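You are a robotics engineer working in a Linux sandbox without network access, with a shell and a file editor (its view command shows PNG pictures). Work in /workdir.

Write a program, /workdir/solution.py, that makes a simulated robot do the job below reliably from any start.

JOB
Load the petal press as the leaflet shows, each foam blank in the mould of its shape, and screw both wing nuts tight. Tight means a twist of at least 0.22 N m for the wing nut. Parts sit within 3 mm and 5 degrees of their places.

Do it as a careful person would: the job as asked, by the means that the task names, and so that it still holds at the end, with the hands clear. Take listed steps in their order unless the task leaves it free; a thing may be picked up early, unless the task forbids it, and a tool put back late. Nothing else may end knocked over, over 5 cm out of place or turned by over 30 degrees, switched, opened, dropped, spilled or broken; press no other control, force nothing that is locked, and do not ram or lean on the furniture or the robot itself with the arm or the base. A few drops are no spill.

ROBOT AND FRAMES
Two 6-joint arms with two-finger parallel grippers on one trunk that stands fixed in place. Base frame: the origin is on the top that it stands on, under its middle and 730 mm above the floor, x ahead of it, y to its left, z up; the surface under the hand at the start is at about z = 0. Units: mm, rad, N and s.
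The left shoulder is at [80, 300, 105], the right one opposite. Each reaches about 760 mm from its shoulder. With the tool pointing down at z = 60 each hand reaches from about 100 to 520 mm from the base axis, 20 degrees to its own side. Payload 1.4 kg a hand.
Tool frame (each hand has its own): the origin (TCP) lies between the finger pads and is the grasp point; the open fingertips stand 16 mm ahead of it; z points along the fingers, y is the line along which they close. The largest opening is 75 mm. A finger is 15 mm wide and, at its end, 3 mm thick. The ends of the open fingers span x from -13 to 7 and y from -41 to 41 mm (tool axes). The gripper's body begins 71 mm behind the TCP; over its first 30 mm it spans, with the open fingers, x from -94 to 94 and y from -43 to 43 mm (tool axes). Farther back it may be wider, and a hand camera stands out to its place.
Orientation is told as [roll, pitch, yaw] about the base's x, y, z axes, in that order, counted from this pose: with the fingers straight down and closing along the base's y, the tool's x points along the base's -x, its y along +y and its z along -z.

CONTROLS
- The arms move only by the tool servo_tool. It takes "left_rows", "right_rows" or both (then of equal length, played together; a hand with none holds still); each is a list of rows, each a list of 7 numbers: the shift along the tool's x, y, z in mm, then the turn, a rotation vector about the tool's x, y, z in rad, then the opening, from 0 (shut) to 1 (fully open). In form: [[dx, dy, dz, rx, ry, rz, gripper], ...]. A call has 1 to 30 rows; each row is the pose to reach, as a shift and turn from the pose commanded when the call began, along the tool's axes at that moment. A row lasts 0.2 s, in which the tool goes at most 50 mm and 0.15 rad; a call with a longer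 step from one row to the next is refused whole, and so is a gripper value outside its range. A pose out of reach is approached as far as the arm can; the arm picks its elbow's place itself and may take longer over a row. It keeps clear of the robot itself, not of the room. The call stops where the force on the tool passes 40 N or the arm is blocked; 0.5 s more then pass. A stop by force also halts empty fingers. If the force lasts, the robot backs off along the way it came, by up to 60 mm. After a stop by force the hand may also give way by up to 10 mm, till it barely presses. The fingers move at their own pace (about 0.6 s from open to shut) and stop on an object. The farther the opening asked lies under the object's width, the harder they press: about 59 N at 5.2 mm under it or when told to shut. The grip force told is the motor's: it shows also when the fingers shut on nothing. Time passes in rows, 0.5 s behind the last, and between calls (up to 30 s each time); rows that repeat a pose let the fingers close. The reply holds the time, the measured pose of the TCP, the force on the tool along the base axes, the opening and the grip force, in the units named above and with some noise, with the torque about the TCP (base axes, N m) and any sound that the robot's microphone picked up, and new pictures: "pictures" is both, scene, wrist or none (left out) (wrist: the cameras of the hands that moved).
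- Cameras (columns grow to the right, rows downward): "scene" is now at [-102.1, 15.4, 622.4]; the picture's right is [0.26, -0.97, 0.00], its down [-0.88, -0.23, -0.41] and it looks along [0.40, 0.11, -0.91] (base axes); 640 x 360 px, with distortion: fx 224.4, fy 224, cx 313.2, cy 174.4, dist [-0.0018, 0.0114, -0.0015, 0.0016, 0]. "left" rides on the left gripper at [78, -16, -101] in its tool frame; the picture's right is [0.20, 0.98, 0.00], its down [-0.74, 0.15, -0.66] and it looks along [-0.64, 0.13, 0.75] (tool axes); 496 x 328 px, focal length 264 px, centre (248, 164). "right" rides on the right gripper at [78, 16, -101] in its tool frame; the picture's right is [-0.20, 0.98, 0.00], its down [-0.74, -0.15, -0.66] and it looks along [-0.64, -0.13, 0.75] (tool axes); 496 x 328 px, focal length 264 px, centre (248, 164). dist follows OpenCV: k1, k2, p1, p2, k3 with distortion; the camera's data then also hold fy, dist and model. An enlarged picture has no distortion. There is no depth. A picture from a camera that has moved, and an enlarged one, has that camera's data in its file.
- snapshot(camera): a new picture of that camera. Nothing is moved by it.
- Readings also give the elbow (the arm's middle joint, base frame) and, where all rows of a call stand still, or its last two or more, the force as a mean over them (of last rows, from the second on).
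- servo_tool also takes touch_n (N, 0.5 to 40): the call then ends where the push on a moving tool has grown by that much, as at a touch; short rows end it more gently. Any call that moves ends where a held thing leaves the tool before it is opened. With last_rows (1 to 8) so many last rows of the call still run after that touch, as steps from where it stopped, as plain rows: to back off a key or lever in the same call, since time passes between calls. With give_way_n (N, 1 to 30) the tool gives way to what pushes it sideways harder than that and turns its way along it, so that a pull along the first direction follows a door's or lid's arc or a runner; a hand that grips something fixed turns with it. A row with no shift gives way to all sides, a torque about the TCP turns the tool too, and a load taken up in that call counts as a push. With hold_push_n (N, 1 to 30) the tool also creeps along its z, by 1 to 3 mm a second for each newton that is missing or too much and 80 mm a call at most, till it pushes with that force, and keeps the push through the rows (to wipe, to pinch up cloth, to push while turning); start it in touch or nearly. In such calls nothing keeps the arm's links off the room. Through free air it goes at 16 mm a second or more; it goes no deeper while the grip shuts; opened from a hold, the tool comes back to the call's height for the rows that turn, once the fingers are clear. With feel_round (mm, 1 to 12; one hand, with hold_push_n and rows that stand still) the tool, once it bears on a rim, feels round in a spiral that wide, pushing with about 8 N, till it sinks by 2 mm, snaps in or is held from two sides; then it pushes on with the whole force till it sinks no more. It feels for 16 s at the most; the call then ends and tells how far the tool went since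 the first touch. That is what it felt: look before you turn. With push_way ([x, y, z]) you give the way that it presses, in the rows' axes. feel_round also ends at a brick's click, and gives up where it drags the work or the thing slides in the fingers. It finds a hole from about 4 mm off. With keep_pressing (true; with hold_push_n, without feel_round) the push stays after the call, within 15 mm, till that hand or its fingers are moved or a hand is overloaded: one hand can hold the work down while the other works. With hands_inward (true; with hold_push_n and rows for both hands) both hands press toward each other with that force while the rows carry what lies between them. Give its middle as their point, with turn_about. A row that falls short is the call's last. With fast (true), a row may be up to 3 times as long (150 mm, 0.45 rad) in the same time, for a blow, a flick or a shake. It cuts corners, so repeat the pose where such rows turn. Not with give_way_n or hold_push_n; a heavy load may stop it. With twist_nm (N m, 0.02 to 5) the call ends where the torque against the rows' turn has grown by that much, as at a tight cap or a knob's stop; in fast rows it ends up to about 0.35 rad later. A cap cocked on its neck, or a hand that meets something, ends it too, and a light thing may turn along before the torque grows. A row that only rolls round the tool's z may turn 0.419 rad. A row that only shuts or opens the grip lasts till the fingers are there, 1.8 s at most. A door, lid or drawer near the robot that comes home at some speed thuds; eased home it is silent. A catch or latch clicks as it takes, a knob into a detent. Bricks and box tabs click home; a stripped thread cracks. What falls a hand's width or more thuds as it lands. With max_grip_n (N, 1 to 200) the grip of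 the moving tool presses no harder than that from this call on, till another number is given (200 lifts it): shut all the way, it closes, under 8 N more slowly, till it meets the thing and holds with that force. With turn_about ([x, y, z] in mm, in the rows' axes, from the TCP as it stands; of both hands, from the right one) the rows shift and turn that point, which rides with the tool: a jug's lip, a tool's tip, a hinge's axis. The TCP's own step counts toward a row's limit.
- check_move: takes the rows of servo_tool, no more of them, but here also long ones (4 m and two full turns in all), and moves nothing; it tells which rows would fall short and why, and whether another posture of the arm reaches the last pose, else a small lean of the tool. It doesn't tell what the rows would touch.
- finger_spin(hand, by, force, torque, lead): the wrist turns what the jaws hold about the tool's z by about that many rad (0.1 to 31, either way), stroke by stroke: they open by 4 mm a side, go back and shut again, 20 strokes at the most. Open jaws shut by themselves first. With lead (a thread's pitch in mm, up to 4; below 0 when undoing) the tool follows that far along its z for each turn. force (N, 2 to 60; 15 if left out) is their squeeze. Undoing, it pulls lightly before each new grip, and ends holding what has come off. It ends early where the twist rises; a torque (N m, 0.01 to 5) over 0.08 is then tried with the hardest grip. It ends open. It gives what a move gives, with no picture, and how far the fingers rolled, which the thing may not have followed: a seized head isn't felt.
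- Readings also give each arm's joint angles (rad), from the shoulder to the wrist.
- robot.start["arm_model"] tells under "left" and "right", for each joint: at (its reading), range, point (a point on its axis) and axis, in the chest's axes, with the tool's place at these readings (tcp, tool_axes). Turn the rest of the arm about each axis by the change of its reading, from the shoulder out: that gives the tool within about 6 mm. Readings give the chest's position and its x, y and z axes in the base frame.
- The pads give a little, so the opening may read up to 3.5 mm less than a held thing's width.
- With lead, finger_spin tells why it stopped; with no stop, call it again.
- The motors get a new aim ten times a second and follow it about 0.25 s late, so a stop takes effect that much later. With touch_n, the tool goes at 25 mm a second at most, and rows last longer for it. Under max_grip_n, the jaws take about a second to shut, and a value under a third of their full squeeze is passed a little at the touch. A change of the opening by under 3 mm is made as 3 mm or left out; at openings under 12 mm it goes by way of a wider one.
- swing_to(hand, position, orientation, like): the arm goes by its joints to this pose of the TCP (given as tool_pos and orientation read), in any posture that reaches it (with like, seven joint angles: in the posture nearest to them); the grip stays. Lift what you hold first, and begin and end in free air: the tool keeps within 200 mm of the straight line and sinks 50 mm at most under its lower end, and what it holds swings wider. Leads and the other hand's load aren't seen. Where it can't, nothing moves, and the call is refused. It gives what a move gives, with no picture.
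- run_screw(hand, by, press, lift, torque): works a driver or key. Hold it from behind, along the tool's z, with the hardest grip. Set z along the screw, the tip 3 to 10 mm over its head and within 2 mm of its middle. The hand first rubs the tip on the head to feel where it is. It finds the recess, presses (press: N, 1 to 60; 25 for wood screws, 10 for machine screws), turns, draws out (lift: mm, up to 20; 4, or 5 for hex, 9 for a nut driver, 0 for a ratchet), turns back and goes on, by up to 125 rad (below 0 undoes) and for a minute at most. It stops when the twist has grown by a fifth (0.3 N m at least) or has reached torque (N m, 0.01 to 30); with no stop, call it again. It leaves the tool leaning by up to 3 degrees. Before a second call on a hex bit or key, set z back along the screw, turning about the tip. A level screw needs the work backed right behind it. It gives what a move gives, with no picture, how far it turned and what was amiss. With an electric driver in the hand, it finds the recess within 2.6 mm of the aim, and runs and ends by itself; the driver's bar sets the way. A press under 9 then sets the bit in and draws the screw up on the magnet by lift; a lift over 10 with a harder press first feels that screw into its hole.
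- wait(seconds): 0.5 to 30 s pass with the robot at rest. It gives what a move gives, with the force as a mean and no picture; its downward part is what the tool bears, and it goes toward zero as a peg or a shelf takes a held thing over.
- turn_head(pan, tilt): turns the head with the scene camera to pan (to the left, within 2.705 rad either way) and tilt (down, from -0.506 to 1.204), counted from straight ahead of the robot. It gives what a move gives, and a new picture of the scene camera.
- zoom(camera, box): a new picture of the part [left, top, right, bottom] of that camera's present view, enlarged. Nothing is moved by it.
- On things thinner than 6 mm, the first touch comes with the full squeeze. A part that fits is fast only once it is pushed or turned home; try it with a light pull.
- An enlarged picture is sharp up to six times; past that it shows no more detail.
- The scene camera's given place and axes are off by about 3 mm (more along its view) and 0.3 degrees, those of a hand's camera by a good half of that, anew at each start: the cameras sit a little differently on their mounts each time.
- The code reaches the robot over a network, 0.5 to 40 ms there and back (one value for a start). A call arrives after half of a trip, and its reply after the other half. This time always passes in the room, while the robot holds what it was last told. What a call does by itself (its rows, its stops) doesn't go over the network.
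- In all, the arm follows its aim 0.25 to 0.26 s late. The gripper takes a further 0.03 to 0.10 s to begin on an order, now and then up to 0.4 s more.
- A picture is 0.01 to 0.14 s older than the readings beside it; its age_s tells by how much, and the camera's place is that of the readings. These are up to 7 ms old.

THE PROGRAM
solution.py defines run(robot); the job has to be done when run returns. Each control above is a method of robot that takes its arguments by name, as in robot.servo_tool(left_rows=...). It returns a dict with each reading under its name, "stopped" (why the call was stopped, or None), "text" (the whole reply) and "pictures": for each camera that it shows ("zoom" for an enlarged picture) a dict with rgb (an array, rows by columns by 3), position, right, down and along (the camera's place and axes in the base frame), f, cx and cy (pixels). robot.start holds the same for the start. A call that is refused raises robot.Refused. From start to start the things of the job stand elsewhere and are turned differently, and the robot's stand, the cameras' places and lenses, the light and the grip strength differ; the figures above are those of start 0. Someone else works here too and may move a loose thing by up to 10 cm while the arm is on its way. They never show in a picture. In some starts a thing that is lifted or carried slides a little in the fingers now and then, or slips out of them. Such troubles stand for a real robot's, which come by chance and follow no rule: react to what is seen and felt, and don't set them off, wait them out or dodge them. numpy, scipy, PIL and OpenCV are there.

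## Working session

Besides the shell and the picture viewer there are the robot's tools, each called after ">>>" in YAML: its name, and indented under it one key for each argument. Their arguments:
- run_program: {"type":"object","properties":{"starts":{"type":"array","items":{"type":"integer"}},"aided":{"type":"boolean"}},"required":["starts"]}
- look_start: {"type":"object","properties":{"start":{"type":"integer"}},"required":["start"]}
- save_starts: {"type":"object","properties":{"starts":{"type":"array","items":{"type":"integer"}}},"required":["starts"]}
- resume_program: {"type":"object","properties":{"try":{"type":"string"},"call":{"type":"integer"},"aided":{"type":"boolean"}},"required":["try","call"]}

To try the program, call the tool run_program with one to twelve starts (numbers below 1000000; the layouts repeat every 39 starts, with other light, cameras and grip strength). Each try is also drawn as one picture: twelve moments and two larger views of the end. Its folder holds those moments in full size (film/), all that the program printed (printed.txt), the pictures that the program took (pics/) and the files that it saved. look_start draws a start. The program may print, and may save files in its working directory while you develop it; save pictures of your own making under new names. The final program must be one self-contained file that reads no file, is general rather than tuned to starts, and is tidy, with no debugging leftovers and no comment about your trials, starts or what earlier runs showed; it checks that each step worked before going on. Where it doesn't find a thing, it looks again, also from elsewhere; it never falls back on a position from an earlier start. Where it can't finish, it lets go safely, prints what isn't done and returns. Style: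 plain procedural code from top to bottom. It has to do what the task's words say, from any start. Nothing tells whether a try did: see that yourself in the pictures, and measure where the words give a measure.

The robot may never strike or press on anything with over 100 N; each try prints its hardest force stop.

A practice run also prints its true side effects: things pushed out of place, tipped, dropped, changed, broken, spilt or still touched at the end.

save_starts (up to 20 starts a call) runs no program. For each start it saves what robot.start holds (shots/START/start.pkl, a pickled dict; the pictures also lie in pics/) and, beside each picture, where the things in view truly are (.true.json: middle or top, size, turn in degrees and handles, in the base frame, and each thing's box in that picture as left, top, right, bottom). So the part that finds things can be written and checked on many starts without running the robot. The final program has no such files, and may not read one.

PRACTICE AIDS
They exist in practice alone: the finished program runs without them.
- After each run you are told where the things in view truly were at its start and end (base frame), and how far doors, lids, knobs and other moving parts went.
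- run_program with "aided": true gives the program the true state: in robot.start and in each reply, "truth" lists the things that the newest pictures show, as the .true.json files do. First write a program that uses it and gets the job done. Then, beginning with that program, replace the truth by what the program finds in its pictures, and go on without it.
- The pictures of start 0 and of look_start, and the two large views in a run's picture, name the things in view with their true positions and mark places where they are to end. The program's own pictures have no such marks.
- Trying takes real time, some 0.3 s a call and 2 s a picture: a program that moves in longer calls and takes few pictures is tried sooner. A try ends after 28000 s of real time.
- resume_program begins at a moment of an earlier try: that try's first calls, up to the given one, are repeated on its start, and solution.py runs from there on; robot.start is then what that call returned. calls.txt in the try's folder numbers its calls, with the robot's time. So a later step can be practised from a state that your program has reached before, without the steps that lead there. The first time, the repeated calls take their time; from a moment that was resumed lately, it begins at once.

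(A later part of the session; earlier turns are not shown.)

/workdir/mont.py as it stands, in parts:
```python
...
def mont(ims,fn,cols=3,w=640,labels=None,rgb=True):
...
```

```bash
cd /workdir && cat src/5_motion.py src/7_handling.py src/8_job.py
```

```text
# ---------------------------------------------------------------- moving the arms

FRICTION = np.array([0.42, 1.15, 1.15, 0.92, 0.62, 0.6]) * DEG  # how far each joint trails its aim, to begin with
JOINT_SCATTER = np.array([0.18, 0.3, 0.3, 0.12, 0.08, 0.1]) * DEG  # how far a small step of each may miss
ROW_MM, ROW_RAD = 47.0, 0.14


def start_arms():
    S.arms = {}
    for hand in HANDS:
        T = read_pose(S.robot.start, hand)
        S.arms[hand] = SimpleNamespace(q=backward(hand, T), aim=backward(hand, T), grip=1.0, opening=FULL_OPENING,
                                       lag={-1: -FRICTION, 1: FRICTION.copy()}, boost=np.full(6, 0.25 * DEG),
                                       slack=np.zeros(6))


def take_reply(reply):
    S.reply = reply
    for hand in HANDS:
        note_joints(hand, backward(hand, read_pose(reply, hand)))
        S.arms[hand].opening = float(np.clip(reply[hand + "_width"], 0, FULL_OPENING))
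    return reply


def rows_needed(hand, a, b, speed=1.0):
    poses = [forward(hand, a + (b - a) * s) for s in np.linspace(0, 1, 5)]
    steps = np.array([between(A, B) for A, B in zip(poses, poses[1:])])
    return max(1, int(np.ceil(4 * max(norm(steps[:, :3]).max() / ROW_MM, norm(steps[:, 3:]).max() / ROW_RAD) / speed)))


def joint_line(hand, a, b, speed=1.0):
    count = rows_needed(hand, a, b, speed)
    return [a + (b - a) * (k + 1) / count for k in range(count)]


def regain_aim(hand):
    """After a stop the robot's aim isn't known; aiming at the present pose makes it known again."""
    S.arms[hand].aim = S.arms[hand].q
    try:
        take_reply(S.robot.swing_to(hand=hand, position=[float(v) for v in S.reply[hand + "_tool_pos"]],
                                    orientation=[float(v) for v in S.reply[hand + "_orientation"]]))
    except S.robot.Refused:
        pass


def send(hand, aims, **options):
    """Plays these joint aims, one to a row. False if the call was stopped."""
    arm, rows = S.arms[hand], []
    for aim in aims:
        rows += joint_line(hand, rows[-1] if rows else arm.aim, np.clip(aim, JOINT_LOW + 0.002, JOINT_HIGH - 0.002))
    for first in range(0, len(rows), 20):
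        part, origin = rows[first:first + 20], forward(hand, arm.aim)
        steps = [[*between(origin, forward(hand, aim)).tolist(), arm.grip] for aim in part]
        reply = take_reply(S.robot.servo_tool(**{hand + "_rows": steps}, **options))
        arm.aim = part[-1]
        if reply["stopped"]:
            print("   STOPPED", reply["stopped"])  #D
            regain_aim(hand)
            return False
    return True


def drive(hand, path, hold=2, learn=True, **options):
    """Takes the joints along a path of readings. Each aim leads by what friction will hold the joint back."""
    arm = S.arms[hand]
    q, way, run_up, aims = arm.q, np.zeros(6), np.zeros(6), []
    for goal in path:
        change = np.where(np.abs(goal - q) > 0.06 * DEG, goal - q, 0)
        run_up = np.where(change * way < 0, 0, run_up) + np.abs(change)
        way, q = np.where(change != 0, np.sign(change), way), q + change
        aims.append(q + np.select([way < 0, way > 0], [arm.lag[-1], arm.lag[1]], (arm.lag[-1] + arm.lag[1]) / 2))
    if not send(hand, aims + aims[-1:] * hold, **options):
        return False
    if learn and hold >= 2:
        miss = np.clip(q - arm.q, -0.6 * DEG, 0.6 * DEG) * (run_up > 0.5 * DEG)
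        for side in (-1, 1):
            arm.lag[side] += miss * np.where(way == side, 0.7, -0.2)
    return True


def set_grip(hand, opening, rows=2, **options):
    S.arms[hand].grip = float(np.clip(opening / FULL_OPENING, 0, 1))
    return send(hand, [S.arms[hand].aim] * rows, **options)


def pulse(hand, change):
    """Shifts joints by fractions of a degree: a short push beyond their friction, then an aim at rest."""
    arm = S.arms[hand]
    start, way = arm.q, np.sign(change)
    middle = start + (arm.lag[-1] + arm.lag[1]) / 2
    push = np.abs(change) / 0.6 + (arm.lag[1] - arm.lag[-1]) / 2 + arm.boost
    done = send(hand, [middle + way * push] + [middle + change] * 2)
    arm.boost = np.clip(arm.boost + 0.6 * way * (start + change - arm.q), -0.3 * DEG, 1.2 * DEG)
    return done


def align(hand, goal, point, tolerance, tries=14):
    """Brings the tool to its goal within a tolerance at a point that it carries, along the base's axes.
    Each try moves only the joints that promise the least error. Gives what is left, in tolerances."""
    arm = S.arms[hand]

    def error(q):
        T = tool_at(hand, q)
        turned = Rotation.from_matrix(T[:3, :3] @ goal[:3, :3].T).as_rotvec()
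        return np.r_[apply(T, point) - apply(goal, point), turned] / tolerance

    for _ in range(tries):
        e = error(arm.q)
        if norm(e) < 1:
            break
        J = np.transpose([(error(arm.q + 1e-5 * d) - e) / 1e-5 for d in np.eye(6)])
        options = []
        for chosen in list(product((0, 1), repeat=6))[1:]:
            change = -np.linalg.lstsq(J * chosen, e, rcond=None)[0] * chosen
            scatter = np.minimum(JOINT_SCATTER + 0.2 * np.abs(change), 0.35 * DEG) * chosen
            beyond = np.maximum(1.5 * DEG - joint_room(arm.q + change), 0) / DEG
            options.append((norm(e + J @ change) ** 2 + 0.5 * (norm(J.T) ** 2) @ scatter ** 2 + 20 * beyond, change))
        change = min(options, key=lambda option: option[0])[1]
        if not (pulse(hand, change) if np.abs(change).max() < 0.7 * DEG else drive(hand, [arm.q + change])):
            break
    print("   align", _, fmt(error(arm.q) * tolerance))  #D
    return norm(error(arm.q))


def straight(hand, goal, step=12.0, **options):
    """Moves the tool along a straight line, step mm to a row."""
    start = tool_pose(hand)
    d = between(start, goal)
    count = max(1, int(np.ceil(max(norm(d[:3]) / step, norm(d[3:]) / 0.1))))
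    path = [joints_for(hand, nudge(start, d * (k + 1) / count)) for k in range(count)]
    return drive(hand, [np.clip(q, JOINT_LOW, JOINT_HIGH) for q in path], **options)


# ---------------------------------------------------------------- keeping clear

PARKED = np.array([0, -0.7, 1.7, 0.6, 0, 0])  # leaning back, out of the head camera's view
MAST = shape([prism(oval(32, 32, corners=8), 0, 600, 30), prism(oval(58, 58, corners=8), 0, 25, 15)])
WRIST = shape([prism(oval(42, 42, corners=8), -42, 42, 30)])
PILLAR = shape([prism(oval(52, 52, corners=8), 0, 150, 20), box((-36, 34), (-100, 100), (0, 8), 15)])
LEAFLET = shape([solid([(x, y, z) for x, z in ((500, 0), (900, 0), (900, 300), (715, 300)) for y in (-300, 500)], 40)])


def placed(body, T):
    points = apply(T, body.points)
    return SimpleNamespace(body=body, T=T, low=points.min(axis=0), high=points.max(axis=0))


def obstacles(hand, *ignored):
    """What this hand has to keep clear of."""
    other = HANDS[hand == "left"]
    found = [(SHAPES[name], thing_pose(name)) for name, thing in S.things.items() if name not in ignored and thing.hand != hand]
    found += [(MAST, pose())] + [(PILLAR, pose(foot)) for foot in ARM_FOOT.values()] + S.pedestals
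    found += [(hand_shape(other, FULL_OPENING), tool_pose(other)), (arm_shape(other, S.arms[other].q), pose())]
    return [placed(*item) for item in found + ([] if "leaflet" in ignored else [(LEAFLET, pose())])]


def room(body, T, world):
    """The distance of a shape from the nearest obstacle, 30 mm at the most."""
    it = placed(body, T)
    return min([30.0] + [gap(body, T, o.body, o.T) for o in world if np.maximum(o.low - it.high, it.low - o.high).max() < 30])


def carried(hand):
    return next((name for name, thing in S.things.items() if thing.hand == hand), None)


def clearance(hand, q, world):
    """The distance of the hand, its wrist and its load from the obstacles and the table."""
    T, name = tool_at(hand, q), carried(hand)
    bodies = [(hand_shape(hand, round(S.arms[hand].opening)), T)] + ([(SHAPES[name], T @ held_pose(name))] if name else [])
    bodies += [(WRIST, pose(point)) for point in arm_points(hand, q)[2:]]
    return min(min(room(body, B, world), apply(B, body.points)[:, 2].min() - 6) for body, B in bodies)


def leaning_joints(hand, T, most=90):
    """The joints for a tool pose, with the tool leaning outward as far as is needed to reach it."""
    outward = np.arctan2(*(T[:3, 3] - ARM_FOOT[hand])[1::-1])
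    for lean in np.arange(0, most + 1, 4) * DEG:
        q = joints_for(hand, pose(T[:3, 3], lean * np.array([np.sin(outward), -np.cos(outward), 0])) @ frame((0, 0, 0), *T[:3, :3].T))
        if joint_room(q) > 2 * DEG:
            return q
    return None


def travel(hand, goal, hold=2, ignored=()):
    """Goes to these joint readings by the lowest way that keeps clear of everything."""
    start, world = S.arms[hand].q, obstacles(hand, *ignored)
    at_start, at_goal = clearance(hand, start, world), clearance(hand, goal, world)

    def raised(q, height):
        T = tool_at(hand, q)
        higher = leaning_joints(hand, shift(z=height - T[2, 3]) @ T) if T[2, 3] < height else None
        return [] if higher is None else [higher]

    def margin(stops):
        fine = [q for a, b in zip([start] + stops, stops) for q in joint_line(hand, a, b, 0.4)]
        places = np.array([forward(hand, q)[:3, 3] for q in [start] + fine])
        gone = np.cumsum(norm(np.diff(places, axis=0)))
        wanted = np.minimum(np.minimum(at_start + 0.2 * gone, at_goal + 0.2 * (gone[-1] - gone)), 28) - 3
        return min(clearance(hand, q, world) - w for q, w in zip(fine, wanted))

    best = (-np.inf, [goal])
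    for height in (0, 110, 160, 210, 260, 330):
        stops = raised(start, height) + raised(goal, height) + [goal]
        best = max(best, (margin(stops), stops), key=lambda option: option[0])
        if best[0] >= 0:
            break
    print(f"   travel {hand} h={height} margin={best[0]:.0f} ends {at_start:.0f} {at_goal:.0f}")  #D
    path = [q for a, b in zip([start] + best[1], best[1]) for q in joint_line(hand, a, b, 0.9) + [b]]
    return drive(hand, path[:-1], hold)


# ---------------------------------------------------------------- looking with the hands

def look(hand, *names):
    """Takes a picture with a hand's camera and fits these things in it. True if the first one is there."""
    view = snapshot(hand)
    return [observe(view, name) for name in names][0]


def look_closely(hand, name, *others):
    """As look, in an enlarged picture round the first thing."""
    view = zoom(hand, apply(thing_pose(name), SHAPES[name].points), 2.2)
    return [observe(view, each) for each in (name, *others)][0]


def viewpoints(hand, target, distance):
    """The postures in which a hand's camera has the target in front of it, clear of the fingers."""
    world, found = obstacles(hand), []
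    outward = np.arctan2(*(target - ARM_FOOT[hand])[1::-1])
    ahead = apply(MOUNT[hand], np.array([0, -0.22, 0.975]) * distance)
    for roll, lean, side in product((0, -40, 40, -80, 80), (0, -30, -15, 15, 30, 45), (0, -20, 20)):
        T = pose(target, (0, 0, outward)) @ turn(y=-lean * DEG) @ turn(x=side * DEG) @ turn(z=roll * DEG) @ DOWN @ pose(-ahead)
        q = joints_for(hand, T)
        steep = (target - apply(T, MOUNT[hand][:3, 3]))[2] < -0.6 * distance
        if steep and joint_room(q) > 4 * DEG and clearance(hand, q, world) > 28:
            found.append(q)
    return found


def calibrate(hand, name, count):
    """Learns an arm's errors by looking at a thing from postures that differ as much as they can."""
    centre = apply(thing_pose(name), SHAPES[name].points.mean(axis=0) * 0.6)
    postures = [q for distance in (230, 290) for q in viewpoints(hand, centre, distance)]
    used, seen = [], 0
    while postures and seen < count and len(used) < 2 * count:
        if used:
            postures.sort(key=lambda q: min(norm((q - u) * (2, 2, 2, 1, 2, 1)) for u in used))
        else:
            postures.sort(key=lambda q: abs(q[5]) + abs(q[4]) + abs(q[1:4].sum() - 2.8), reverse=True)
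        used.append(postures.pop())
        travel(hand, used[-1], hold=3)
        view = snapshot(hand)
        if len(used) <= 2:
            observe(view, "fingers")
        seen += observe(view, name, 0.62)
    return seen > 0


# ---------------------------------------------------------------- choosing grasps

def kind_of(name):
    return "blank" if name in BLANKS else name.split()[0] if name[-1].isdigit() else "plate"


def grip_width(name):
    return 2 * SHAPES[name].points[:, 1].max()


def tool_on(along, depth, lean):
    """The tool with its fingertips at (along, 0, depth), its camera toward +x and leaning down by so many degrees."""
    return shift(along, 0, depth + 6 * abs(np.sin(lean * DEG))) @ turn(y=lean * DEG) @ turn(x=np.pi) @ shift(z=-FINGERTIP)


def grasps(name, leans=(0, 10, -10, 20, -20, 30, -30, 40)):
    """The tool's poses on a thing, all closing across its y, each with its cost."""
    if kind_of(name) == "plate":
        return [(tool_on(x, 3, lean), abs(x - 40) / 25 + abs(lean) / 15) for x in range(-70, 71, 10) for lean in leans]
    if kind_of(name) == "nut":
        return [(shift(z=15.5) @ turn(y=lean * DEG) @ turn(x=np.pi) @ shift(z=5.5 - FINGERTIP), abs(lean % 90 - 45) / -15 + 3)
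                for lean in leans]
    return [(tool_on(0, -2.5, lean), abs(lean) / 15) for lean in leans]


def same_poses(name, T):
    """The poses in which a thing looks as it does at T."""
    count = 18 if kind_of(name) == "washer" else 2
    return [T @ turn(z=2 * np.pi * k / count) for k in range(count)]


def resting_pose(name):
    """The pose at which a thing is gripped. A nut that has rolled onto a wing is gripped as if it lay level."""
    T = thing_pose(name)
    if kind_of(name) == "nut" and T[2, 2] < 0.5:
        return T @ turn(z=np.arctan(T[2, 1] / T[2, 0]))
    return T


def strain(hand, poses, opening, world):
    """How poorly the tool fits at these poses: 0 with room to spare, infinite if not at all."""
    spare = np.inf
    for T in poses:
        spare = min(spare, joint_room(joints_for(hand, T)) / DEG)
        if spare < 2:
            return np.inf
    body = hand_shape(hand, opening)
    clear = min(min(room(body, T, world), apply(T, body.points)[:, 2].min() + 6) for T in poses)
    return np.inf if clear < 3 else 10 * np.exp(-(spare - 2) / 2.5) + 10 * np.exp(-(clear - 3) / 3)


def easiest(hand, name, T, grasp, rises, world):
    """The least strain of a grasp on a thing at T and at these heights above, and the same pose that gives it."""
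    opening = round(min(grip_width(name) + 14, FULL_OPENING))
    return min(((strain(hand, [shift(z=rise) @ same @ grasp for rise in rises], opening, world), same)
                for same in same_poses(name, T)), key=lambda option: option[0])


def ways_to_put(name, seats, rises, choices, hands=HANDS):
    """The hands and grasps with which a thing can be put at one of these poses, cheapest first."""
    found = []
    for hand in hands:
        world = obstacles(hand, name, "leaflet")
        for (grasp, cost), (seat, price) in product(choices, seats):
            effort, same = easiest(hand, name, seat, grasp, rises, world)
            found.append(SimpleNamespace(hand=hand, grasp=grasp, seat=same, cost=cost + price + effort))
    return sorted([way for way in found if np.isfinite(way.cost)], key=lambda way: way.cost)


def best_way(name, T, ways):
    """The cheapest of these ways that can also take the thing from T, with the whole cost."""
    best, worlds, efforts = (np.inf, None), {hand: obstacles(hand, name, "leaflet") for hand in HANDS}, {}
    for way in ways:
        if way.cost >= best[0]:
            break
        key = way.hand, way.grasp.tobytes()
        if key not in efforts:
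            efforts[key] = easiest(way.hand, name, T, way.grasp, (0, 30), worlds[way.hand])[0]
        best = min(best, (way.cost + efforts[key], way), key=lambda option: option[0])
    return best


# ---------------------------------------------------------------- taking and putting

GRIP_FORCE = {"plate": 200, "blank": 4, "washer": 15, "nut": 30}
ROUGHLY = spread(1.5, 1.5, 1.2, 2, 2, 2)


def turn_anchor(name, D):
    """Renames a thing's axes by a turn D that leaves its shape the same."""
    F = np.eye(len(S.x))
    F[np.ix_(S.slot[name], S.slot[name])] = block_diag(D[:3, :3].T, D[:3, :3].T)
    S.things[name].anchor = S.things[name].anchor @ D
    S.x, S.P = F @ S.x, F @ S.P @ F.T


def drawn_back(T, distance):
    """A tool pose raised by so much, partly along the tool's own axis."""
    return shift(z=distance / 2) @ T @ shift(z=-distance / 2)


def hover(hand, T, height):
    """Goes above a tool pose, drawn back a little so that the camera has the spot well in view."""
    for back, rise in product((25, 0), (height, height / 2)):
        q = leaning_joints(hand, shift(z=rise) @ T @ shift(x=back), 25)
        if q is not None and clearance(hand, q, obstacles(hand, "leaflet")) > 12:
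            return travel(hand, q)
    return travel(hand, leaning_joints(hand, shift(z=30) @ T))


def take(hand, name, grasp):
    """Measures a thing where it lies, grips it and lifts it. False if it isn't there or doesn't come along."""
    arm, width = S.arms[hand], grip_width(name)
    T = resting_pose(name)
    turn_anchor(name, inv(T) @ easiest(hand, name, T, grasp, (0, 30), obstacles(hand, name, "leaflet"))[1])
    arm.grip = min(width + 16, FULL_OPENING) / FULL_OPENING
    hover(hand, resting_pose(name) @ grasp, 70)
    if not look(hand, name):
        return False
    straight(hand, shift(z=26) @ resting_pose(name) @ grasp, 25)
    if not look(hand, name):
        return False
    straight(hand, resting_pose(name) @ grasp, 9)
    align(hand, resting_pose(name) @ grasp, (0, 0, FINGERTIP), ROUGHLY, 6)
    set_grip(hand, 0, 3, max_grip_n=GRIP_FORCE[kind_of(name)])
    print(f"   gripped {name}: {arm.opening:.1f} of {width:.1f}, {S.reply[hand + '_gripper_force']} N")  #D
    attach(name, hand)
    loosen(name, spread(1, 3, 1, 2, 2, 3))
    insist(lambda x: nudge(S.things[name].anchor, x[S.slot[name]])[1, [3, 0, 2]], (0.4, 1 * DEG, 1.5 * DEG), name)
    straight(hand, shift(z=30) @ tool_pose(hand), 10)
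    return abs(arm.opening - width) < 6 and look(hand, name)


def release(hand, name, sigma, margin=12):
    """Opens the fingers; the thing may shift by sigma as it comes to rest."""
    set_grip(hand, grip_width(name) + margin, 3, max_grip_n=200)
    attach(name, None)
    loosen(name, sigma)


# ---------------------------------------------------------------- loading the press

CLOSELY = spread(0.55, 0.55, 2.5, 1.5, 1.5, 0.35)


def sink(hand, depth):
    """Lowers the tool by the shoulder alone, so that the other joints keep their places."""
    q = S.arms[hand].q
    rate = (forward(hand, q + (0, 1e-4, 0, 0, 0, 0)) - forward(hand, q))[2, 3] / 1e-4
    return drive(hand, [q - np.array([0, depth / rate, 0, 0, 0, 0]) * k / 3 for k in (1, 2, 3)], learn=False)


def sinking_drift(hand, point, depth):
    """How far a point of the tool moves sideways while the shoulder lowers it."""
    here, there = (apply(forward(hand, S.arms[hand].q + (0, d, 0, 0, 0, 0)), point) for d in (0, 1e-4))
    return (there - here) * (1, 1, 0) * depth / (here - there)[2]


def slide_on(hand, name, place, level):
    """Threads a held plate or washer on the studs. place is its pose on the base, level the height of its seat."""
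    def goal(height):
        return shift(z=height) @ thing_pose("base") @ place @ inv(held_pose(name))

    travel(hand, leaning_joints(hand, goal(STUD_TOP + 16)))
    look(hand, "base", name)
    straight(hand, goal(STUD_TOP + 6))
    for _ in range(3):
        point = held_pose(name)[:3, 3]
        align(hand, pose(-sinking_drift(hand, point, 6)) @ goal(STUD_TOP + 6), point, CLOSELY)
        look(hand, "base", name)
        show_rel(name, "base")  #D
        off = between(thing_pose("base") @ place, pose(sinking_drift(hand, point, 6)) @ thing_pose(name))
        if norm(off[:2]) + STUD_X * abs(off[5]) < 1.0:
            break
    sink(hand, 16)
    loosen(name, spread(1, 0.2, 1, 0.5, 3, 0.3))
    loosen("base", spread(0.5, 0.5, 0, 0, 0, 0.3))
    look(hand, name, "base")
    show_rel(name, "base")  #D
    if thing_pose(name)[2, 3] > STUD_TOP - 5:
        return False
    straight(hand, goal(level + 6), 10, learn=False)
    straight(hand, goal(level - 1), 4, learn=False)
    show_rel(name, "base")  #D
    release(hand, name, spread(0.5, 0.5, 1, 1, 1, 0.5))
    loosen("base", spread(2, 2, 0, 0, 0, 1))
    straight(hand, shift(z=STUD_TOP - level + 10) @ tool_pose(hand), 20)
    look(hand, "base", name)
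    show_rel(name, "base")  #D
    return True
```

```bash
cd /workdir && cat dev/debug.py dev/e7.py dev/e8.py dev/e10.py dev/e11.py dev/sub.py dev/pr.sh dev/fits.py dev/load.py mont.py
```

```text
# ================================================================ development helpers
import pickle, time
np.set_printoptions(precision=2, suppress=True, linewidth=200)
DBG = SimpleNamespace(n=0, save=True, truth={})


def fmt(d):
    return np.r_[d[:3], d[3:] / DEG]


def debug_fit(view, name, body, Z, found, chi):
    DBG.n += 1
    ok = hasattr(found, "d")
    print(f"   fit#{DBG.n} {view.camera} {name}: " + (f"q={found.quality:.2f} n={found.count} chi={chi:.1f} d={fmt(found.d)}" if ok else "not in view"))
    if not DBG.save:
        return
    im = cv2.resize(view.rgb, None, fx=2, fy=2, interpolation=cv2.INTER_CUBIC)
    bl = blockers_for(view, name)
    for T, col in ((Z, (255, 0, 255)),) + (((nudge(Z, found.d), (0, 255, 0)),) if ok else ()):
        E, _ = visible_edges(view, body, T, bl)
        for u, v in project(view, apply(T, E[:, :3])) * 2:
            im[int(v) - 1:int(v) + 1, int(u) - 1:int(u) + 1] = col
    cv2.imwrite(f"fit{DBG.n:03d}_{name.replace(' ', '_')}.jpg", im[..., ::-1], [1, 85])


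def dev_start(robot):
    S.robot, S.reply = robot, robot.start
    start_arms()
    start_filter()
    S.lenses = {c: as_view(c, robot.start["pictures"][c]) for c in robot.start["pictures"]}


def truth_things(robot, noise=1.0):
    """Things from the practice truth, as a survey would give them."""
    rng = np.random.default_rng(0)
    seen = {}
    for t in DBG.all_truth:
        seen[(t["name"], tuple(t["centre"]))] = t
    L = list(seen.values())
    def of(n, key): return sorted([t for t in L if t["name"] == n], key=key)
    named = {"base": of("press base", lambda t: 0)[0], "bar": of("clamp bar", lambda t: 0)[0]}
    for n in BLANKS:
        if of(n + " blank", lambda t: 0): named[n] = of(n + " blank", lambda t: 0)[0]
    named.update(zip(("teal mould", "blue mould", "orange mould"), of("petal mould", lambda t: t["centre"][0])))
    named.update(zip(("teal cover", "orange cover", "blue cover"), of("mould cover", lambda t: t["centre"][0])))
    named.update(zip(("washer 1", "washer 2"), of("washer", lambda t: -t["centre"][1])))
    named.update(zip(("nut 1", "nut 2"), of("wing nut", lambda t: -t["centre"][1])))
    DBG.named = named
    for n, t in named.items():
        T = pose(t["centre"], (0, 0, t["yaw"] * DEG))
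        sig = spread(2, 2, 2, 4, 4, 2)
        if n.startswith("nut"):
            T = T @ turn(x=np.pi / 2) @ shift(z=-11) @ turn(z=np.pi / 2); sig = spread(2, 2, 2, 5, 3, 12)
        else:
            T = T @ shift(z=-t["size"][2] / 2)
        if n == "base": sig = spread(2, 2, 0.2, 0.05, 0.05, 1)
        set_thing(n, T, sig)


def gather_truth(reply):
    DBG.all_truth = getattr(DBG, "all_truth", []) + list(reply.get("truth") or [])


def show_truth(reply, *words):
    for t in reply.get("truth") or []:
        if any(w in t["name"] for w in words):
            print("   TRUTH", {k: v for k, v in t.items() if k not in ("box", "size")})


def show_state(hand):
    sd = np.sqrt(np.diag(S.P))
    for key in (hand + " zeros", hand + " sag"):
        print("  ", key, S.x[S.slot[key]] / DEG, "+-", sd[S.slot[key]] / DEG)
    print("   foot", S.x[S.slot[hand + " foot"]], "+-", sd[S.slot[hand + " foot"]])
    for key in (hand + " mount", "head"):
        print("  ", key, fmt(S.x[S.slot[key]]), "+-", fmt(sd[S.slot[key]]))


def show_thing(name):
    T = thing_pose(name); sd = np.sqrt(np.diag(S.P))[S.slot[name]]
    print("   THING", name, T[:3, 3], "yaw", round(heading(T) / DEG, 1), "z-axis", T[:3, 2], "+-", fmt(sd))


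import builtins
LOG = open("log.txt", "w") if __name__ != "offline" else None


def print(*a):
    if LOG is None:
        return builtins.print(*a)
    builtins.print(*a, file=LOG, flush=True)
    if a and isinstance(a[0], str) and a[0].startswith("!"):
        builtins.print(*a)


def show_rel(a, b):
    D = inv(thing_pose(b)) @ thing_pose(a)
    if D[0, 0] < 0: D = D @ turn(z=np.pi)
    print(f"   REL {a} on {b}", fmt(between(pose(), D)))


def dev_setup(robot, hands=("left",)):
    dev_start(robot)
    gather_truth(robot.start)
    for hand in HANDS:
        travel(hand, PARKED)
    r = take_reply(robot.turn_head(pan=0.15, tilt=1.05))
    gather_truth(r)
    S.lenses["scene"] = as_view("scene", r["pictures"]["scene"])
    truth_things(robot)
    for n in S.things:
        observe(zoom("scene", apply(thing_pose(n), SHAPES[n].points)), n)


def checkpoint(tag):
    state = {k: v for k, v in vars(S).items() if k not in ("robot",)}
    def plain(v):
        if isinstance(v, SimpleNamespace): return v
        return v
    state["reply"] = {k: v for k, v in S.reply.items() if k != "pictures"}
    pickle.dump((state, vars(DBG)), open(f"{tag}.pkl", "wb"))
    print("CHECKPOINT", tag, "time", S.reply["time_s"])


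def restore(robot, path):
    state, dbg = pickle.load(open(path, "rb"))
    vars(S).update(state); vars(DBG).update(dbg); S.robot = robot


def forces(hand="left"):
    r = S.reply
    return f"t={r['time_s']:.0f} F={np.array(r[hand + '_contact_force'])} M={np.array(r[hand + '_wrist_torque'])} w={r[hand + '_width']} g={r[hand + '_gripper_force']}"


def run(robot):
    dev_setup(robot)
    calibrate("left", "base", 4)
    show_state("left")
    name = "nut 1"
    show_thing(name)
    t = time.process_time()
    spots = [(x, y) for x in (110, 130, 150) for y in (-20, 20, 60, 100)]
    ways = []
    for sign in (1, -1):
        seats = [(pose((x, y, 8.5 * np.sin(24 * DEG)), (0, 0, a * DEG)) @ turn(y=-sign * 24 * DEG), 0) for x, y in spots for a in range(0, 360, 20)]
        ways += ways_to_put(name, seats, (0, 30), grasps(name, sign * np.array([55, 60, 65])), ("left",))
    ways.sort(key=lambda w: w.cost)
    cost, way = best_way(name, resting_pose(name), ways)
    print("ways", len(ways), time.process_time() - t, cost, way)
    hand = "left"
    print("take", take(hand, name, way.grasp))
    print("held", fmt(between(inv(way.grasp), held_pose(name))))
    goal = way.seat @ inv(held_pose(name))
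    travel(hand, joints_for(hand, shift(z=30) @ goal))
    look(hand, name)
    straight(hand, goal, 8)
    align(hand, goal, (0, 0, 8), ROUGHLY * (3, 3, 1, 1, 1, 3), 4)
    print(forces())
    look(hand, name)
    release(hand, name, spread(1, 1, 1, 1, 1, 1))
    T = thing_pose(name)
    set_thing(name, pose((T[0, 3], T[1, 3], 0), (0, 0, heading(T))), spread(3, 3, 1, 0.5, 0.5, 10))
    look(hand, name)
    straight(hand, shift(z=40) @ tool_pose(hand), 15)
    look(hand, name)
    show_truth(S.reply, "nut")
    show_thing(name)
    checkpoint("standing"); grasp = grasps(name, [20])[0][0]
    print("take", take(hand, name, grasp))
    look_closely(hand, name)
    print("held", fmt(between(inv(grasp), held_pose(name))))
    checkpoint("upright")
    thread(robot)


def peek(hand, *names):
    r = S.robot.snapshot(camera=hand)
    view = as_view(hand, r["pictures"][hand])
    for n in names: observe(view, n)
    for t in r.get("truth") or []:
        if t["name"] in ("press base",) or t["name"] == "wing nut" and t["centre"][2] > 40:
            print("   TRUTH", t["name"], t["centre"], t["yaw"], t["tilt"], t["foot_top_z"])
    D = inv(thing_pose("base")) @ thing_pose("nut 1")
    print("   EST nut on base", D[:3, 3], "axis", D[:3, 2] / DEG, "yaw", round(heading(thing_pose("nut 1")) / DEG + 90), "tool z", round(tool_pose(hand)[2, 3], 1), forces())


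def arc(hand, centre, angle, sinking=0, **options):
    T = tool_pose(hand); n = int(np.ceil(abs(angle) / 0.13))
    return drive(hand, [joints_for(hand, pose(centre) @ shift(z=-sinking * (k + 1) / n) @ turn(z=angle * (k + 1) / n) @ pose(-centre) @ T) for k in range(n)], learn=False, **options)


def thread(robot):
    hand, name = "left", "nut 1"
    stud = min((-STUD_X, STUD_X), key=lambda x: norm(apply(thing_pose("base"), (x, 0, 0)) - ARM_FOOT[hand]))
    for a in range(0, 360, 10):
        place = shift(stud) @ turn(z=a * DEG)
        q = joints_for(hand, shift(z=STUD_TOP + 6) @ thing_pose("base") @ place @ inv(held_pose(name)))
        if abs(q[5] + 45 * DEG) < 6 * DEG and q[1:4].sum() < 175 * DEG: break
    print("q", q / DEG)
    def goal(height):
        return shift(z=height) @ thing_pose("base") @ place @ inv(held_pose(name))
    travel(hand, leaning_joints(hand, goal(STUD_TOP + 20)))
    peek(hand, "base", name)
    straight(hand, goal(STUD_TOP + 5))
    for _ in range(2):
        point = held_pose(name)[:3, 3]
        align(hand, pose(-sinking_drift(hand, point, 5)) @ goal(STUD_TOP + 5), point, spread(0.5, 0.5, 2.5, 1.5, 1.5, 10))
        peek(hand, "base", name)
    checkpoint("above")
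    sink(hand, 8)
    peek(hand, "base", name)
    sink(hand, 3)
    peek(hand, "base", name)
    for k in range(2):
        print("TURN")
        arc(hand, apply(thing_pose("base"), (stud, 0, 0)), -45 * DEG, 1)
        print("q", S.arms[hand].q / DEG)
        peek(hand, "base", name)
    checkpoint("turned")
    print("PULL")
    straight(hand, shift(z=8) @ tool_pose(hand), 3, learn=False)
    peek(hand, "base", name)


def run(robot):
    restore(robot, "/workdir/runs/023_start7/above.pkl")
    hand, name = "left", "nut 1"
    def shot(tag):
        v = zoom(hand, apply(thing_pose(name), SHAPES[name].points * 1.2), 6)
        cv2.imwrite(f"z_{tag}.png", v.rgb[..., ::-1])
        v = zoom("scene", apply(thing_pose(name), SHAPES[name].points * 1.2), 6)
        cv2.imwrite(f"s_{tag}.png", v.rgb[..., ::-1])
    shot("0")
    sink(hand, 7)
    peek(hand, "base", name); shot("1")
    way = (tool_pose(hand)[:3, :3].T @ (0, 0, -1)).tolist()
    r = take_reply(robot.servo_tool(left_rows=[[0, 0, 0, 0, 0, 0, 0]] * 5, hold_push_n=8, feel_round=3, push_way=way))
    print(r["text"][:1200])
    peek(hand, "base", name); shot("2")
    regain_aim(hand)
    peek(hand, "base", name)
    checkpoint("felt")


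def crank_pose(hand, centre, angle, lean=22):
    outward = np.arctan2(*(centre - ARM_FOOT[hand])[1::-1])
    F = pose(centre, (0, 0, outward + np.pi))
    a = angle - outward - np.pi
    return F @ shift(19.5 * np.cos(a), 15 * np.sin(a), 0) @ turn(y=lean * DEG) @ turn(x=np.pi) @ shift(z=-FINGERTIP)


def run(robot):
    restore(robot, "/workdir/runs/024_start7/felt.pkl")
    hand, name = "left", "nut 1"
    release(hand, name, spread(0.5, 0.5, 1, 1, 1, 2))
    peek(hand, "base", name)
    straight(hand, shift(z=35) @ tool_pose(hand), 12)
    peek(hand, "base", name)
    set_grip(hand, 0, 3, max_grip_n=10)
    stud = apply(thing_pose("base"), (STUD_X, 0, 0))
    angle = heading(thing_pose(name)); z = thing_pose(name)[2, 3] + 1.5
    travel(hand, joints_for(hand, crank_pose(hand, stud + (0, 0, z + 35), angle)))
    straight(hand, crank_pose(hand, stud + (0, 0, z + 11), angle), 8)
    for k in range(8):
        for part in range(2):
            path = []
            for i in range(8):
                angle -= np.pi / 8; z -= 1.25 / 16
                path.append(joints_for(hand, crank_pose(hand, stud + (0, 0, z + 11), angle)))
            drive(hand, path, hold=1, learn=False)
            print("miss", between(crank_pose(hand, stud + (0, 0, z + 11), angle), tool_pose(hand))[:3], "angle", round(angle / DEG))
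            r = S.robot.snapshot(camera=hand)
            cv2.imwrite(f"c_{k}{part}.jpg", r["pictures"][hand]["rgb"][..., ::-1])
            for t in r.get("truth") or []:
                if t["name"] in ("press base",) or t["name"] == "wing nut" and t["centre"][2] > 40:
                    print("   TRUTH", t["name"], t["centre"], t["yaw"], t["tilt"], t["foot_top_z"])
    checkpoint("cranked")
def sub(p,a,b,n=1):
    p='/workdir/'+p; s=open(p).read(); assert a in s,(p,a); open(p,'w').write(s.replace(a,b) if n==0 else s.replace(a,b,n))
def redef(p,name,new):
    """replace a top-level function"""
    import re
    p='/workdir/'+p; s=open(p).read(); m=re.search(r'^def '+name+r'\(.*?(?=^\S|\Z)',s.replace('\n\n\n','\n\n\n'),re.S|re.M)
    i=s.index('\ndef '+name+'(')+1; j=s.index('\n\n\n',i)
    open(p,'w').write(s[:i]+new.strip('\n')+s[j:])
#!/bin/bash
# print filtered log.txt of runs matching prefix
for d in /workdir/runs/$1*; do echo "== $d"; grep -E "${2:-.}" $d/log.txt | cut -c1-${3:-170}; done
import sys,glob,cv2
sys.path.insert(0,'/workdir')
from mont import mont
d=sorted(glob.glob(f'/workdir/runs/{sys.argv[1]}*'))[-1]
ids=[]
for a in sys.argv[2].split(','):
    ids+=list(range(int(a.split('-')[0]),int(a.split('-')[-1])+1))
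fs=[f for i in ids for f in glob.glob(f'{d}/**/fit{i:03d}_*.jpg',recursive=True)]
cols=int(sys.argv[3]) if len(sys.argv)>3 else 3
mont([cv2.imread(f) for f in fs],'/workdir/pics/a.png',cols=cols,w=int(sys.argv[4]) if len(sys.argv)>4 else 1680//cols,labels=[f.split('/')[-1][3:-4] for f in fs],rgb=False)
import glob
__name__='offline'
exec(''.join(open(f).read() for f in sorted(glob.glob('/workdir/src/[1-9]*.py')))+open('/workdir/dev/debug.py').read())
import sys; sys.path.insert(0,'/workdir'); sys.path.insert(0,'/workdir/dev')
from mont import mont
import cv2,numpy as np
def mont(ims,fn,cols=3,w=640,labels=None,rgb=True):
    out=[]
    h=max(int(round(i.shape[0]*w/i.shape[1])) for i in ims)
    for k,i in enumerate(ims):
        if i.ndim==2: i=np.dstack([i]*3)
        j=cv2.resize(i,(w,int(round(i.shape[0]*w/i.shape[1]))),interpolation=cv2.INTER_AREA if w<i.shape[1] else cv2.INTER_CUBIC)
        c=np.zeros((h,w,3),np.uint8); c[:j.shape[0]]=j[...,::-1] if rgb else j
        if labels: cv2.putText(c,str(labels[k]),(4,16),0,0.55,(0,255,255),1,cv2.LINE_AA)
        out.append(c)
    while len(out)%cols: out.append(np.zeros_like(out[0]))
    cv2.imwrite(fn,np.vstack([np.hstack(out[i:i+cols]) for i in range(0,len(out),cols)]))
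```

```bash
cd /workdir && ls runs | tail -12; ls runs/025_start7 runs/024_start7; tail -40 runs/025_start7/log.txt; cat runs/024_start7/calls.txt | tail -40
```

```text
016_start6
017_start6
018_start12
018_start15
018_start6
019_start7
020_start7
021_start7
022_start7
023_start7
024_start7
025_start7
runs/024_start7:
calls.txt
felt.pkl
film
film.png
fit039_base.jpg
fit040_nut_1.jpg
fit041_base.jpg
fit042_nut_1.jpg
fit043_base.jpg
fit044_nut_1.jpg
log.txt
pics
printed.txt
s_0.png
s_1.png
s_2.png
solution.py
z_0.png
z_1.png
z_2.png

runs/025_start7:
c_00.jpg
c_01.jpg
c_10.jpg
c_11.jpg
c_20.jpg
c_21.jpg
c_30.jpg
c_31.jpg
c_40.jpg
c_41.jpg
c_50.jpg
c_51.jpg
c_60.jpg
c_61.jpg
c_70.jpg
c_71.jpg
calls.txt
cranked.pkl
film
film.png
fit045_base.jpg
fit046_nut_1.jpg
fit047_base.jpg
fit048_nut_1.jpg
log.txt
pics
printed.txt
solution.py
miss [-6.6   6.72 -0.35] angle -871
   TRUTH press base [400.0, 187.0, 59.0] 106.0 0 [0.0, 118.0]
   TRUTH wing nut [381.0, 254.0, 120.0] 42.0 0 [109.0, 131.0]
miss [12.85  2.38 -6.15] angle -1051
   TRUTH press base [400.0, 187.0, 59.0] 106.0 0 [0.0, 118.0]
   TRUTH wing nut [381.0, 254.0, 120.0] 31.0 0 [109.0, 131.0]
miss [-8.18 11.22 -1.3 ] angle -1231
   TRUTH press base [400.0, 187.0, 59.0] 106.0 0 [0.0, 118.0]
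   TRUTH wing nut [381.0, 254.0, 120.0] 19.0 0 [109.0, 130.0]
miss [3.09 2.5  0.25] angle -1411
   TRUTH press base [400.0, 187.0, 59.0] 106.0 0 [0.0, 118.0]
   TRUTH wing nut [381.0, 254.0, 120.0] 18.0 0 [109.0, 130.0]
miss [-15.56   7.69  -1.35] angle -1591
   TRUTH press base [400.0, 187.0, 59.0] 106.0 0 [0.0, 118.0]
   TRUTH wing nut [380.0, 254.0, 120.0] -18.0 0 [109.0, 130.0]
miss [  3.57  -3.52 -10.5 ] angle -1771
   TRUTH press base [400.0, 187.0, 59.0] 106.0 0 [0.0, 118.0]
   TRUTH wing nut [380.0, 254.0, 120.0] -19.0 0 [109.0, 130.0]
miss [-15.97   7.46  -2.31] angle -1951
   TRUTH press base [400.0, 187.0, 59.0] 106.0 0 [0.0, 118.0]
   TRUTH wing nut [380.0, 254.0, 120.0] -24.0 0 [109.0, 130.0]
miss [ 20.94 -11.04 -15.56] angle -2131
   TRUTH press base [400.0, 187.0, 59.0] 106.0 0 [0.0, 118.0]
   TRUTH wing nut [381.0, 254.0, 120.0] -28.0 0 [109.0, 130.0]
miss [-4.07  4.5  -4.09] angle -2311
   TRUTH press base [400.0, 187.0, 59.0] 106.0 0 [0.0, 118.0]
   TRUTH wing nut [380.0, 254.0, 120.0] -28.0 0 [109.0, 130.0]
miss [ 23.28 -10.67 -16.77] angle -2491
   TRUTH press base [400.0, 187.0, 59.0] 106.0 0 [0.0, 118.0]
   TRUTH wing nut [381.0, 254.0, 119.0] -31.0 0 [109.0, 130.0]
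miss [-1.94  6.09 -5.27] angle -2671
   TRUTH press base [400.0, 187.0, 59.0] 106.0 0 [0.0, 118.0]
   TRUTH wing nut [381.0, 254.0, 120.0] -31.0 0 [109.0, 130.0]
miss [ 23.47 -10.4  -17.79] angle -2851
   TRUTH press base [400.0, 187.0, 59.0] 106.0 0 [0.0, 118.0]
   TRUTH wing nut [381.0, 254.0, 119.0] -31.0 0 [109.0, 130.0]
miss [-2.49  6.6  -6.34] angle -3031
   TRUTH press base [400.0, 187.0, 59.0] 106.0 0 [0.0, 118.0]
   TRUTH wing nut [381.0, 254.0, 120.0] -31.0 0 [109.0, 130.0]
CHECKPOINT cranked time 174.5
51 70.4 s servo_tool
52 70.4 s snapshot
53 72.2 s servo_tool
54 72.2 s snapshot
55 76.9 s servo_tool
56 79.2 s servo_tool
57 79.2 s snapshot
58 80.8 s servo_tool
59 80.8 s snapshot
60 82.5 s servo_tool
61 83.6 s servo_tool
62 84.7 s servo_tool
63 85.8 s servo_tool
64 87.0 s servo_tool
65 88.7 s servo_tool
66 90.4 s servo_tool
67 90.4 s snapshot
68 90.6 s zoom
69 95.6 s servo_tool
70 99.5 s servo_tool
71 99.5 s snapshot
72 101.2 s servo_tool
73 102.3 s servo_tool
74 102.3 s snapshot
75 103.5 s servo_tool
76 104.6 s servo_tool
77 105.7 s servo_tool
78 105.7 s snapshot
79 105.7 s zoom
80 105.7 s zoom
81 107.2 s servo_tool
82 107.2 s snapshot
83 107.4 s zoom
84 107.4 s zoom
85 125.3 s servo_tool
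86 125.3 s snapshot
87 125.4 s zoom
88 125.4 s zoom
89 126.2 s swing_to
90 126.2 s snapshot
```

```bash
cd /workdir && head -40 runs/025_start7/log.txt | cut -c1-200; python3 -c "
import cv2,glob
from mont import mont
fs=sorted(glob.glob('runs/025_start7/c_*.jpg'))[:12]
mont([cv2.imread(f)[60:260,120:400] for f in fs],'pics/a.png',cols=4,w=420,labels=[f[-8:-4] for f in fs],rgb=False)
"
```

```text
   fit#45 left base: q=0.83 n=133 chi=0.4 d=[ 0.19 -0.07  0.01 -0.04  0.05 -0.  ]
   fit#46 left nut 1: q=0.83 n=141 chi=0.6 d=[-0.07 -0.01  0.64  0.37 -0.26  0.06]
   TRUTH press base [400.0, 187.0, 59.0] 106.0 0 [0.0, 118.0]
   TRUTH wing nut [381.0, 254.0, 120.0] 119.0 0 [109.0, 131.0]
   EST nut on base [ 70.36  -0.48 107.51] axis [-0.43  0.23 57.29] yaw -61 tool z 131.5 t=128 F=[-0.4 -0.4  1. ] M=[0.03 0.04 0.02] w=51.4 g=0.1
   fit#47 left base: q=0.87 n=80 chi=0.4 d=[ 0.13  0.01  0.07 -0.04  0.06 -0.01]
   fit#48 left nut 1: q=0.81 n=140 chi=0.1 d=[-0.05  0.08  0.09  0.03 -0.12  0.21]
   TRUTH press base [400.0, 187.0, 59.0] 106.0 0 [0.0, 118.0]
   TRUTH wing nut [381.0, 254.0, 120.0] 119.0 0 [109.0, 131.0]
   EST nut on base [ 70.27  -0.48 107.57] axis [-0.39  0.11 57.29] yaw -61 tool z 167.6 t=129 F=[-5.   1.4 -3.9] M=[-0.04 -0.05 -0.04] w=51.4 g=0.1
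   travel left h=0 margin=2 ends 23 18
miss [18.91 -2.4  -8.88] angle -331
   TRUTH press base [400.0, 187.0, 59.0] 106.0 0 [0.0, 118.0]
   TRUTH wing nut [381.0, 254.0, 120.0] 64.0 0 [109.0, 131.0]
miss [-0.37  2.12 -0.55] angle -511
   TRUTH press base [400.0, 187.0, 59.0] 106.0 0 [0.0, 118.0]
   TRUTH wing nut [381.0, 254.0, 120.0] 62.0 0 [109.0, 131.0]
miss [18.76 -0.08 -7.92] angle -691
   TRUTH press base [400.0, 187.0, 59.0] 106.0 0 [0.0, 118.0]
   TRUTH wing nut [381.0, 254.0, 120.0] 53.0 0 [109.0, 131.0]
miss [-6.6   6.72 -0.35] angle -871
   TRUTH press base [400.0, 187.0, 59.0] 106.0 0 [0.0, 118.0]
   TRUTH wing nut [381.0, 254.0, 120.0] 42.0 0 [109.0, 131.0]
miss [12.85  2.38 -6.15] angle -1051
   TRUTH press base [400.0, 187.0, 59.0] 106.0 0 [0.0, 118.0]
   TRUTH wing nut [381.0, 254.0, 120.0] 31.0 0 [109.0, 131.0]
miss [-8.18 11.22 -1.3 ] angle -1231
   TRUTH press base [400.0, 187.0, 59.0] 106.0 0 [0.0, 118.0]
   TRUTH wing nut [381.0, 254.0, 120.0] 19.0 0 [109.0, 130.0]
miss [3.09 2.5  0.25] angle -1411
   TRUTH press base [400.0, 187.0, 59.0] 106.0 0 [0.0, 118.0]
   TRUTH wing nut [381.0, 254.0, 120.0] 18.0 0 [109.0, 130.0]
miss [-15.56   7.69  -1.35] angle -1591
   TRUTH press base [400.0, 187.0, 59.0] 106.0 0 [0.0, 118.0]
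   TRUTH wing nut [380.0, 254.0, 120.0] -18.0 0 [109.0, 130.0]
miss [  3.57  -3.52 -10.5 ] angle -1771
   TRUTH press base [400.0, 187.0, 59.0] 106.0 0 [0.0, 118.0]
   TRUTH wing nut [380.0, 254.0, 120.0] -19.0 0 [109.0, 130.0]
miss [-15.97   7.46  -2.31] angle -1951
   TRUTH press base [400.0, 187.0, 59.0] 106.0 0 [0.0, 118.0]
```

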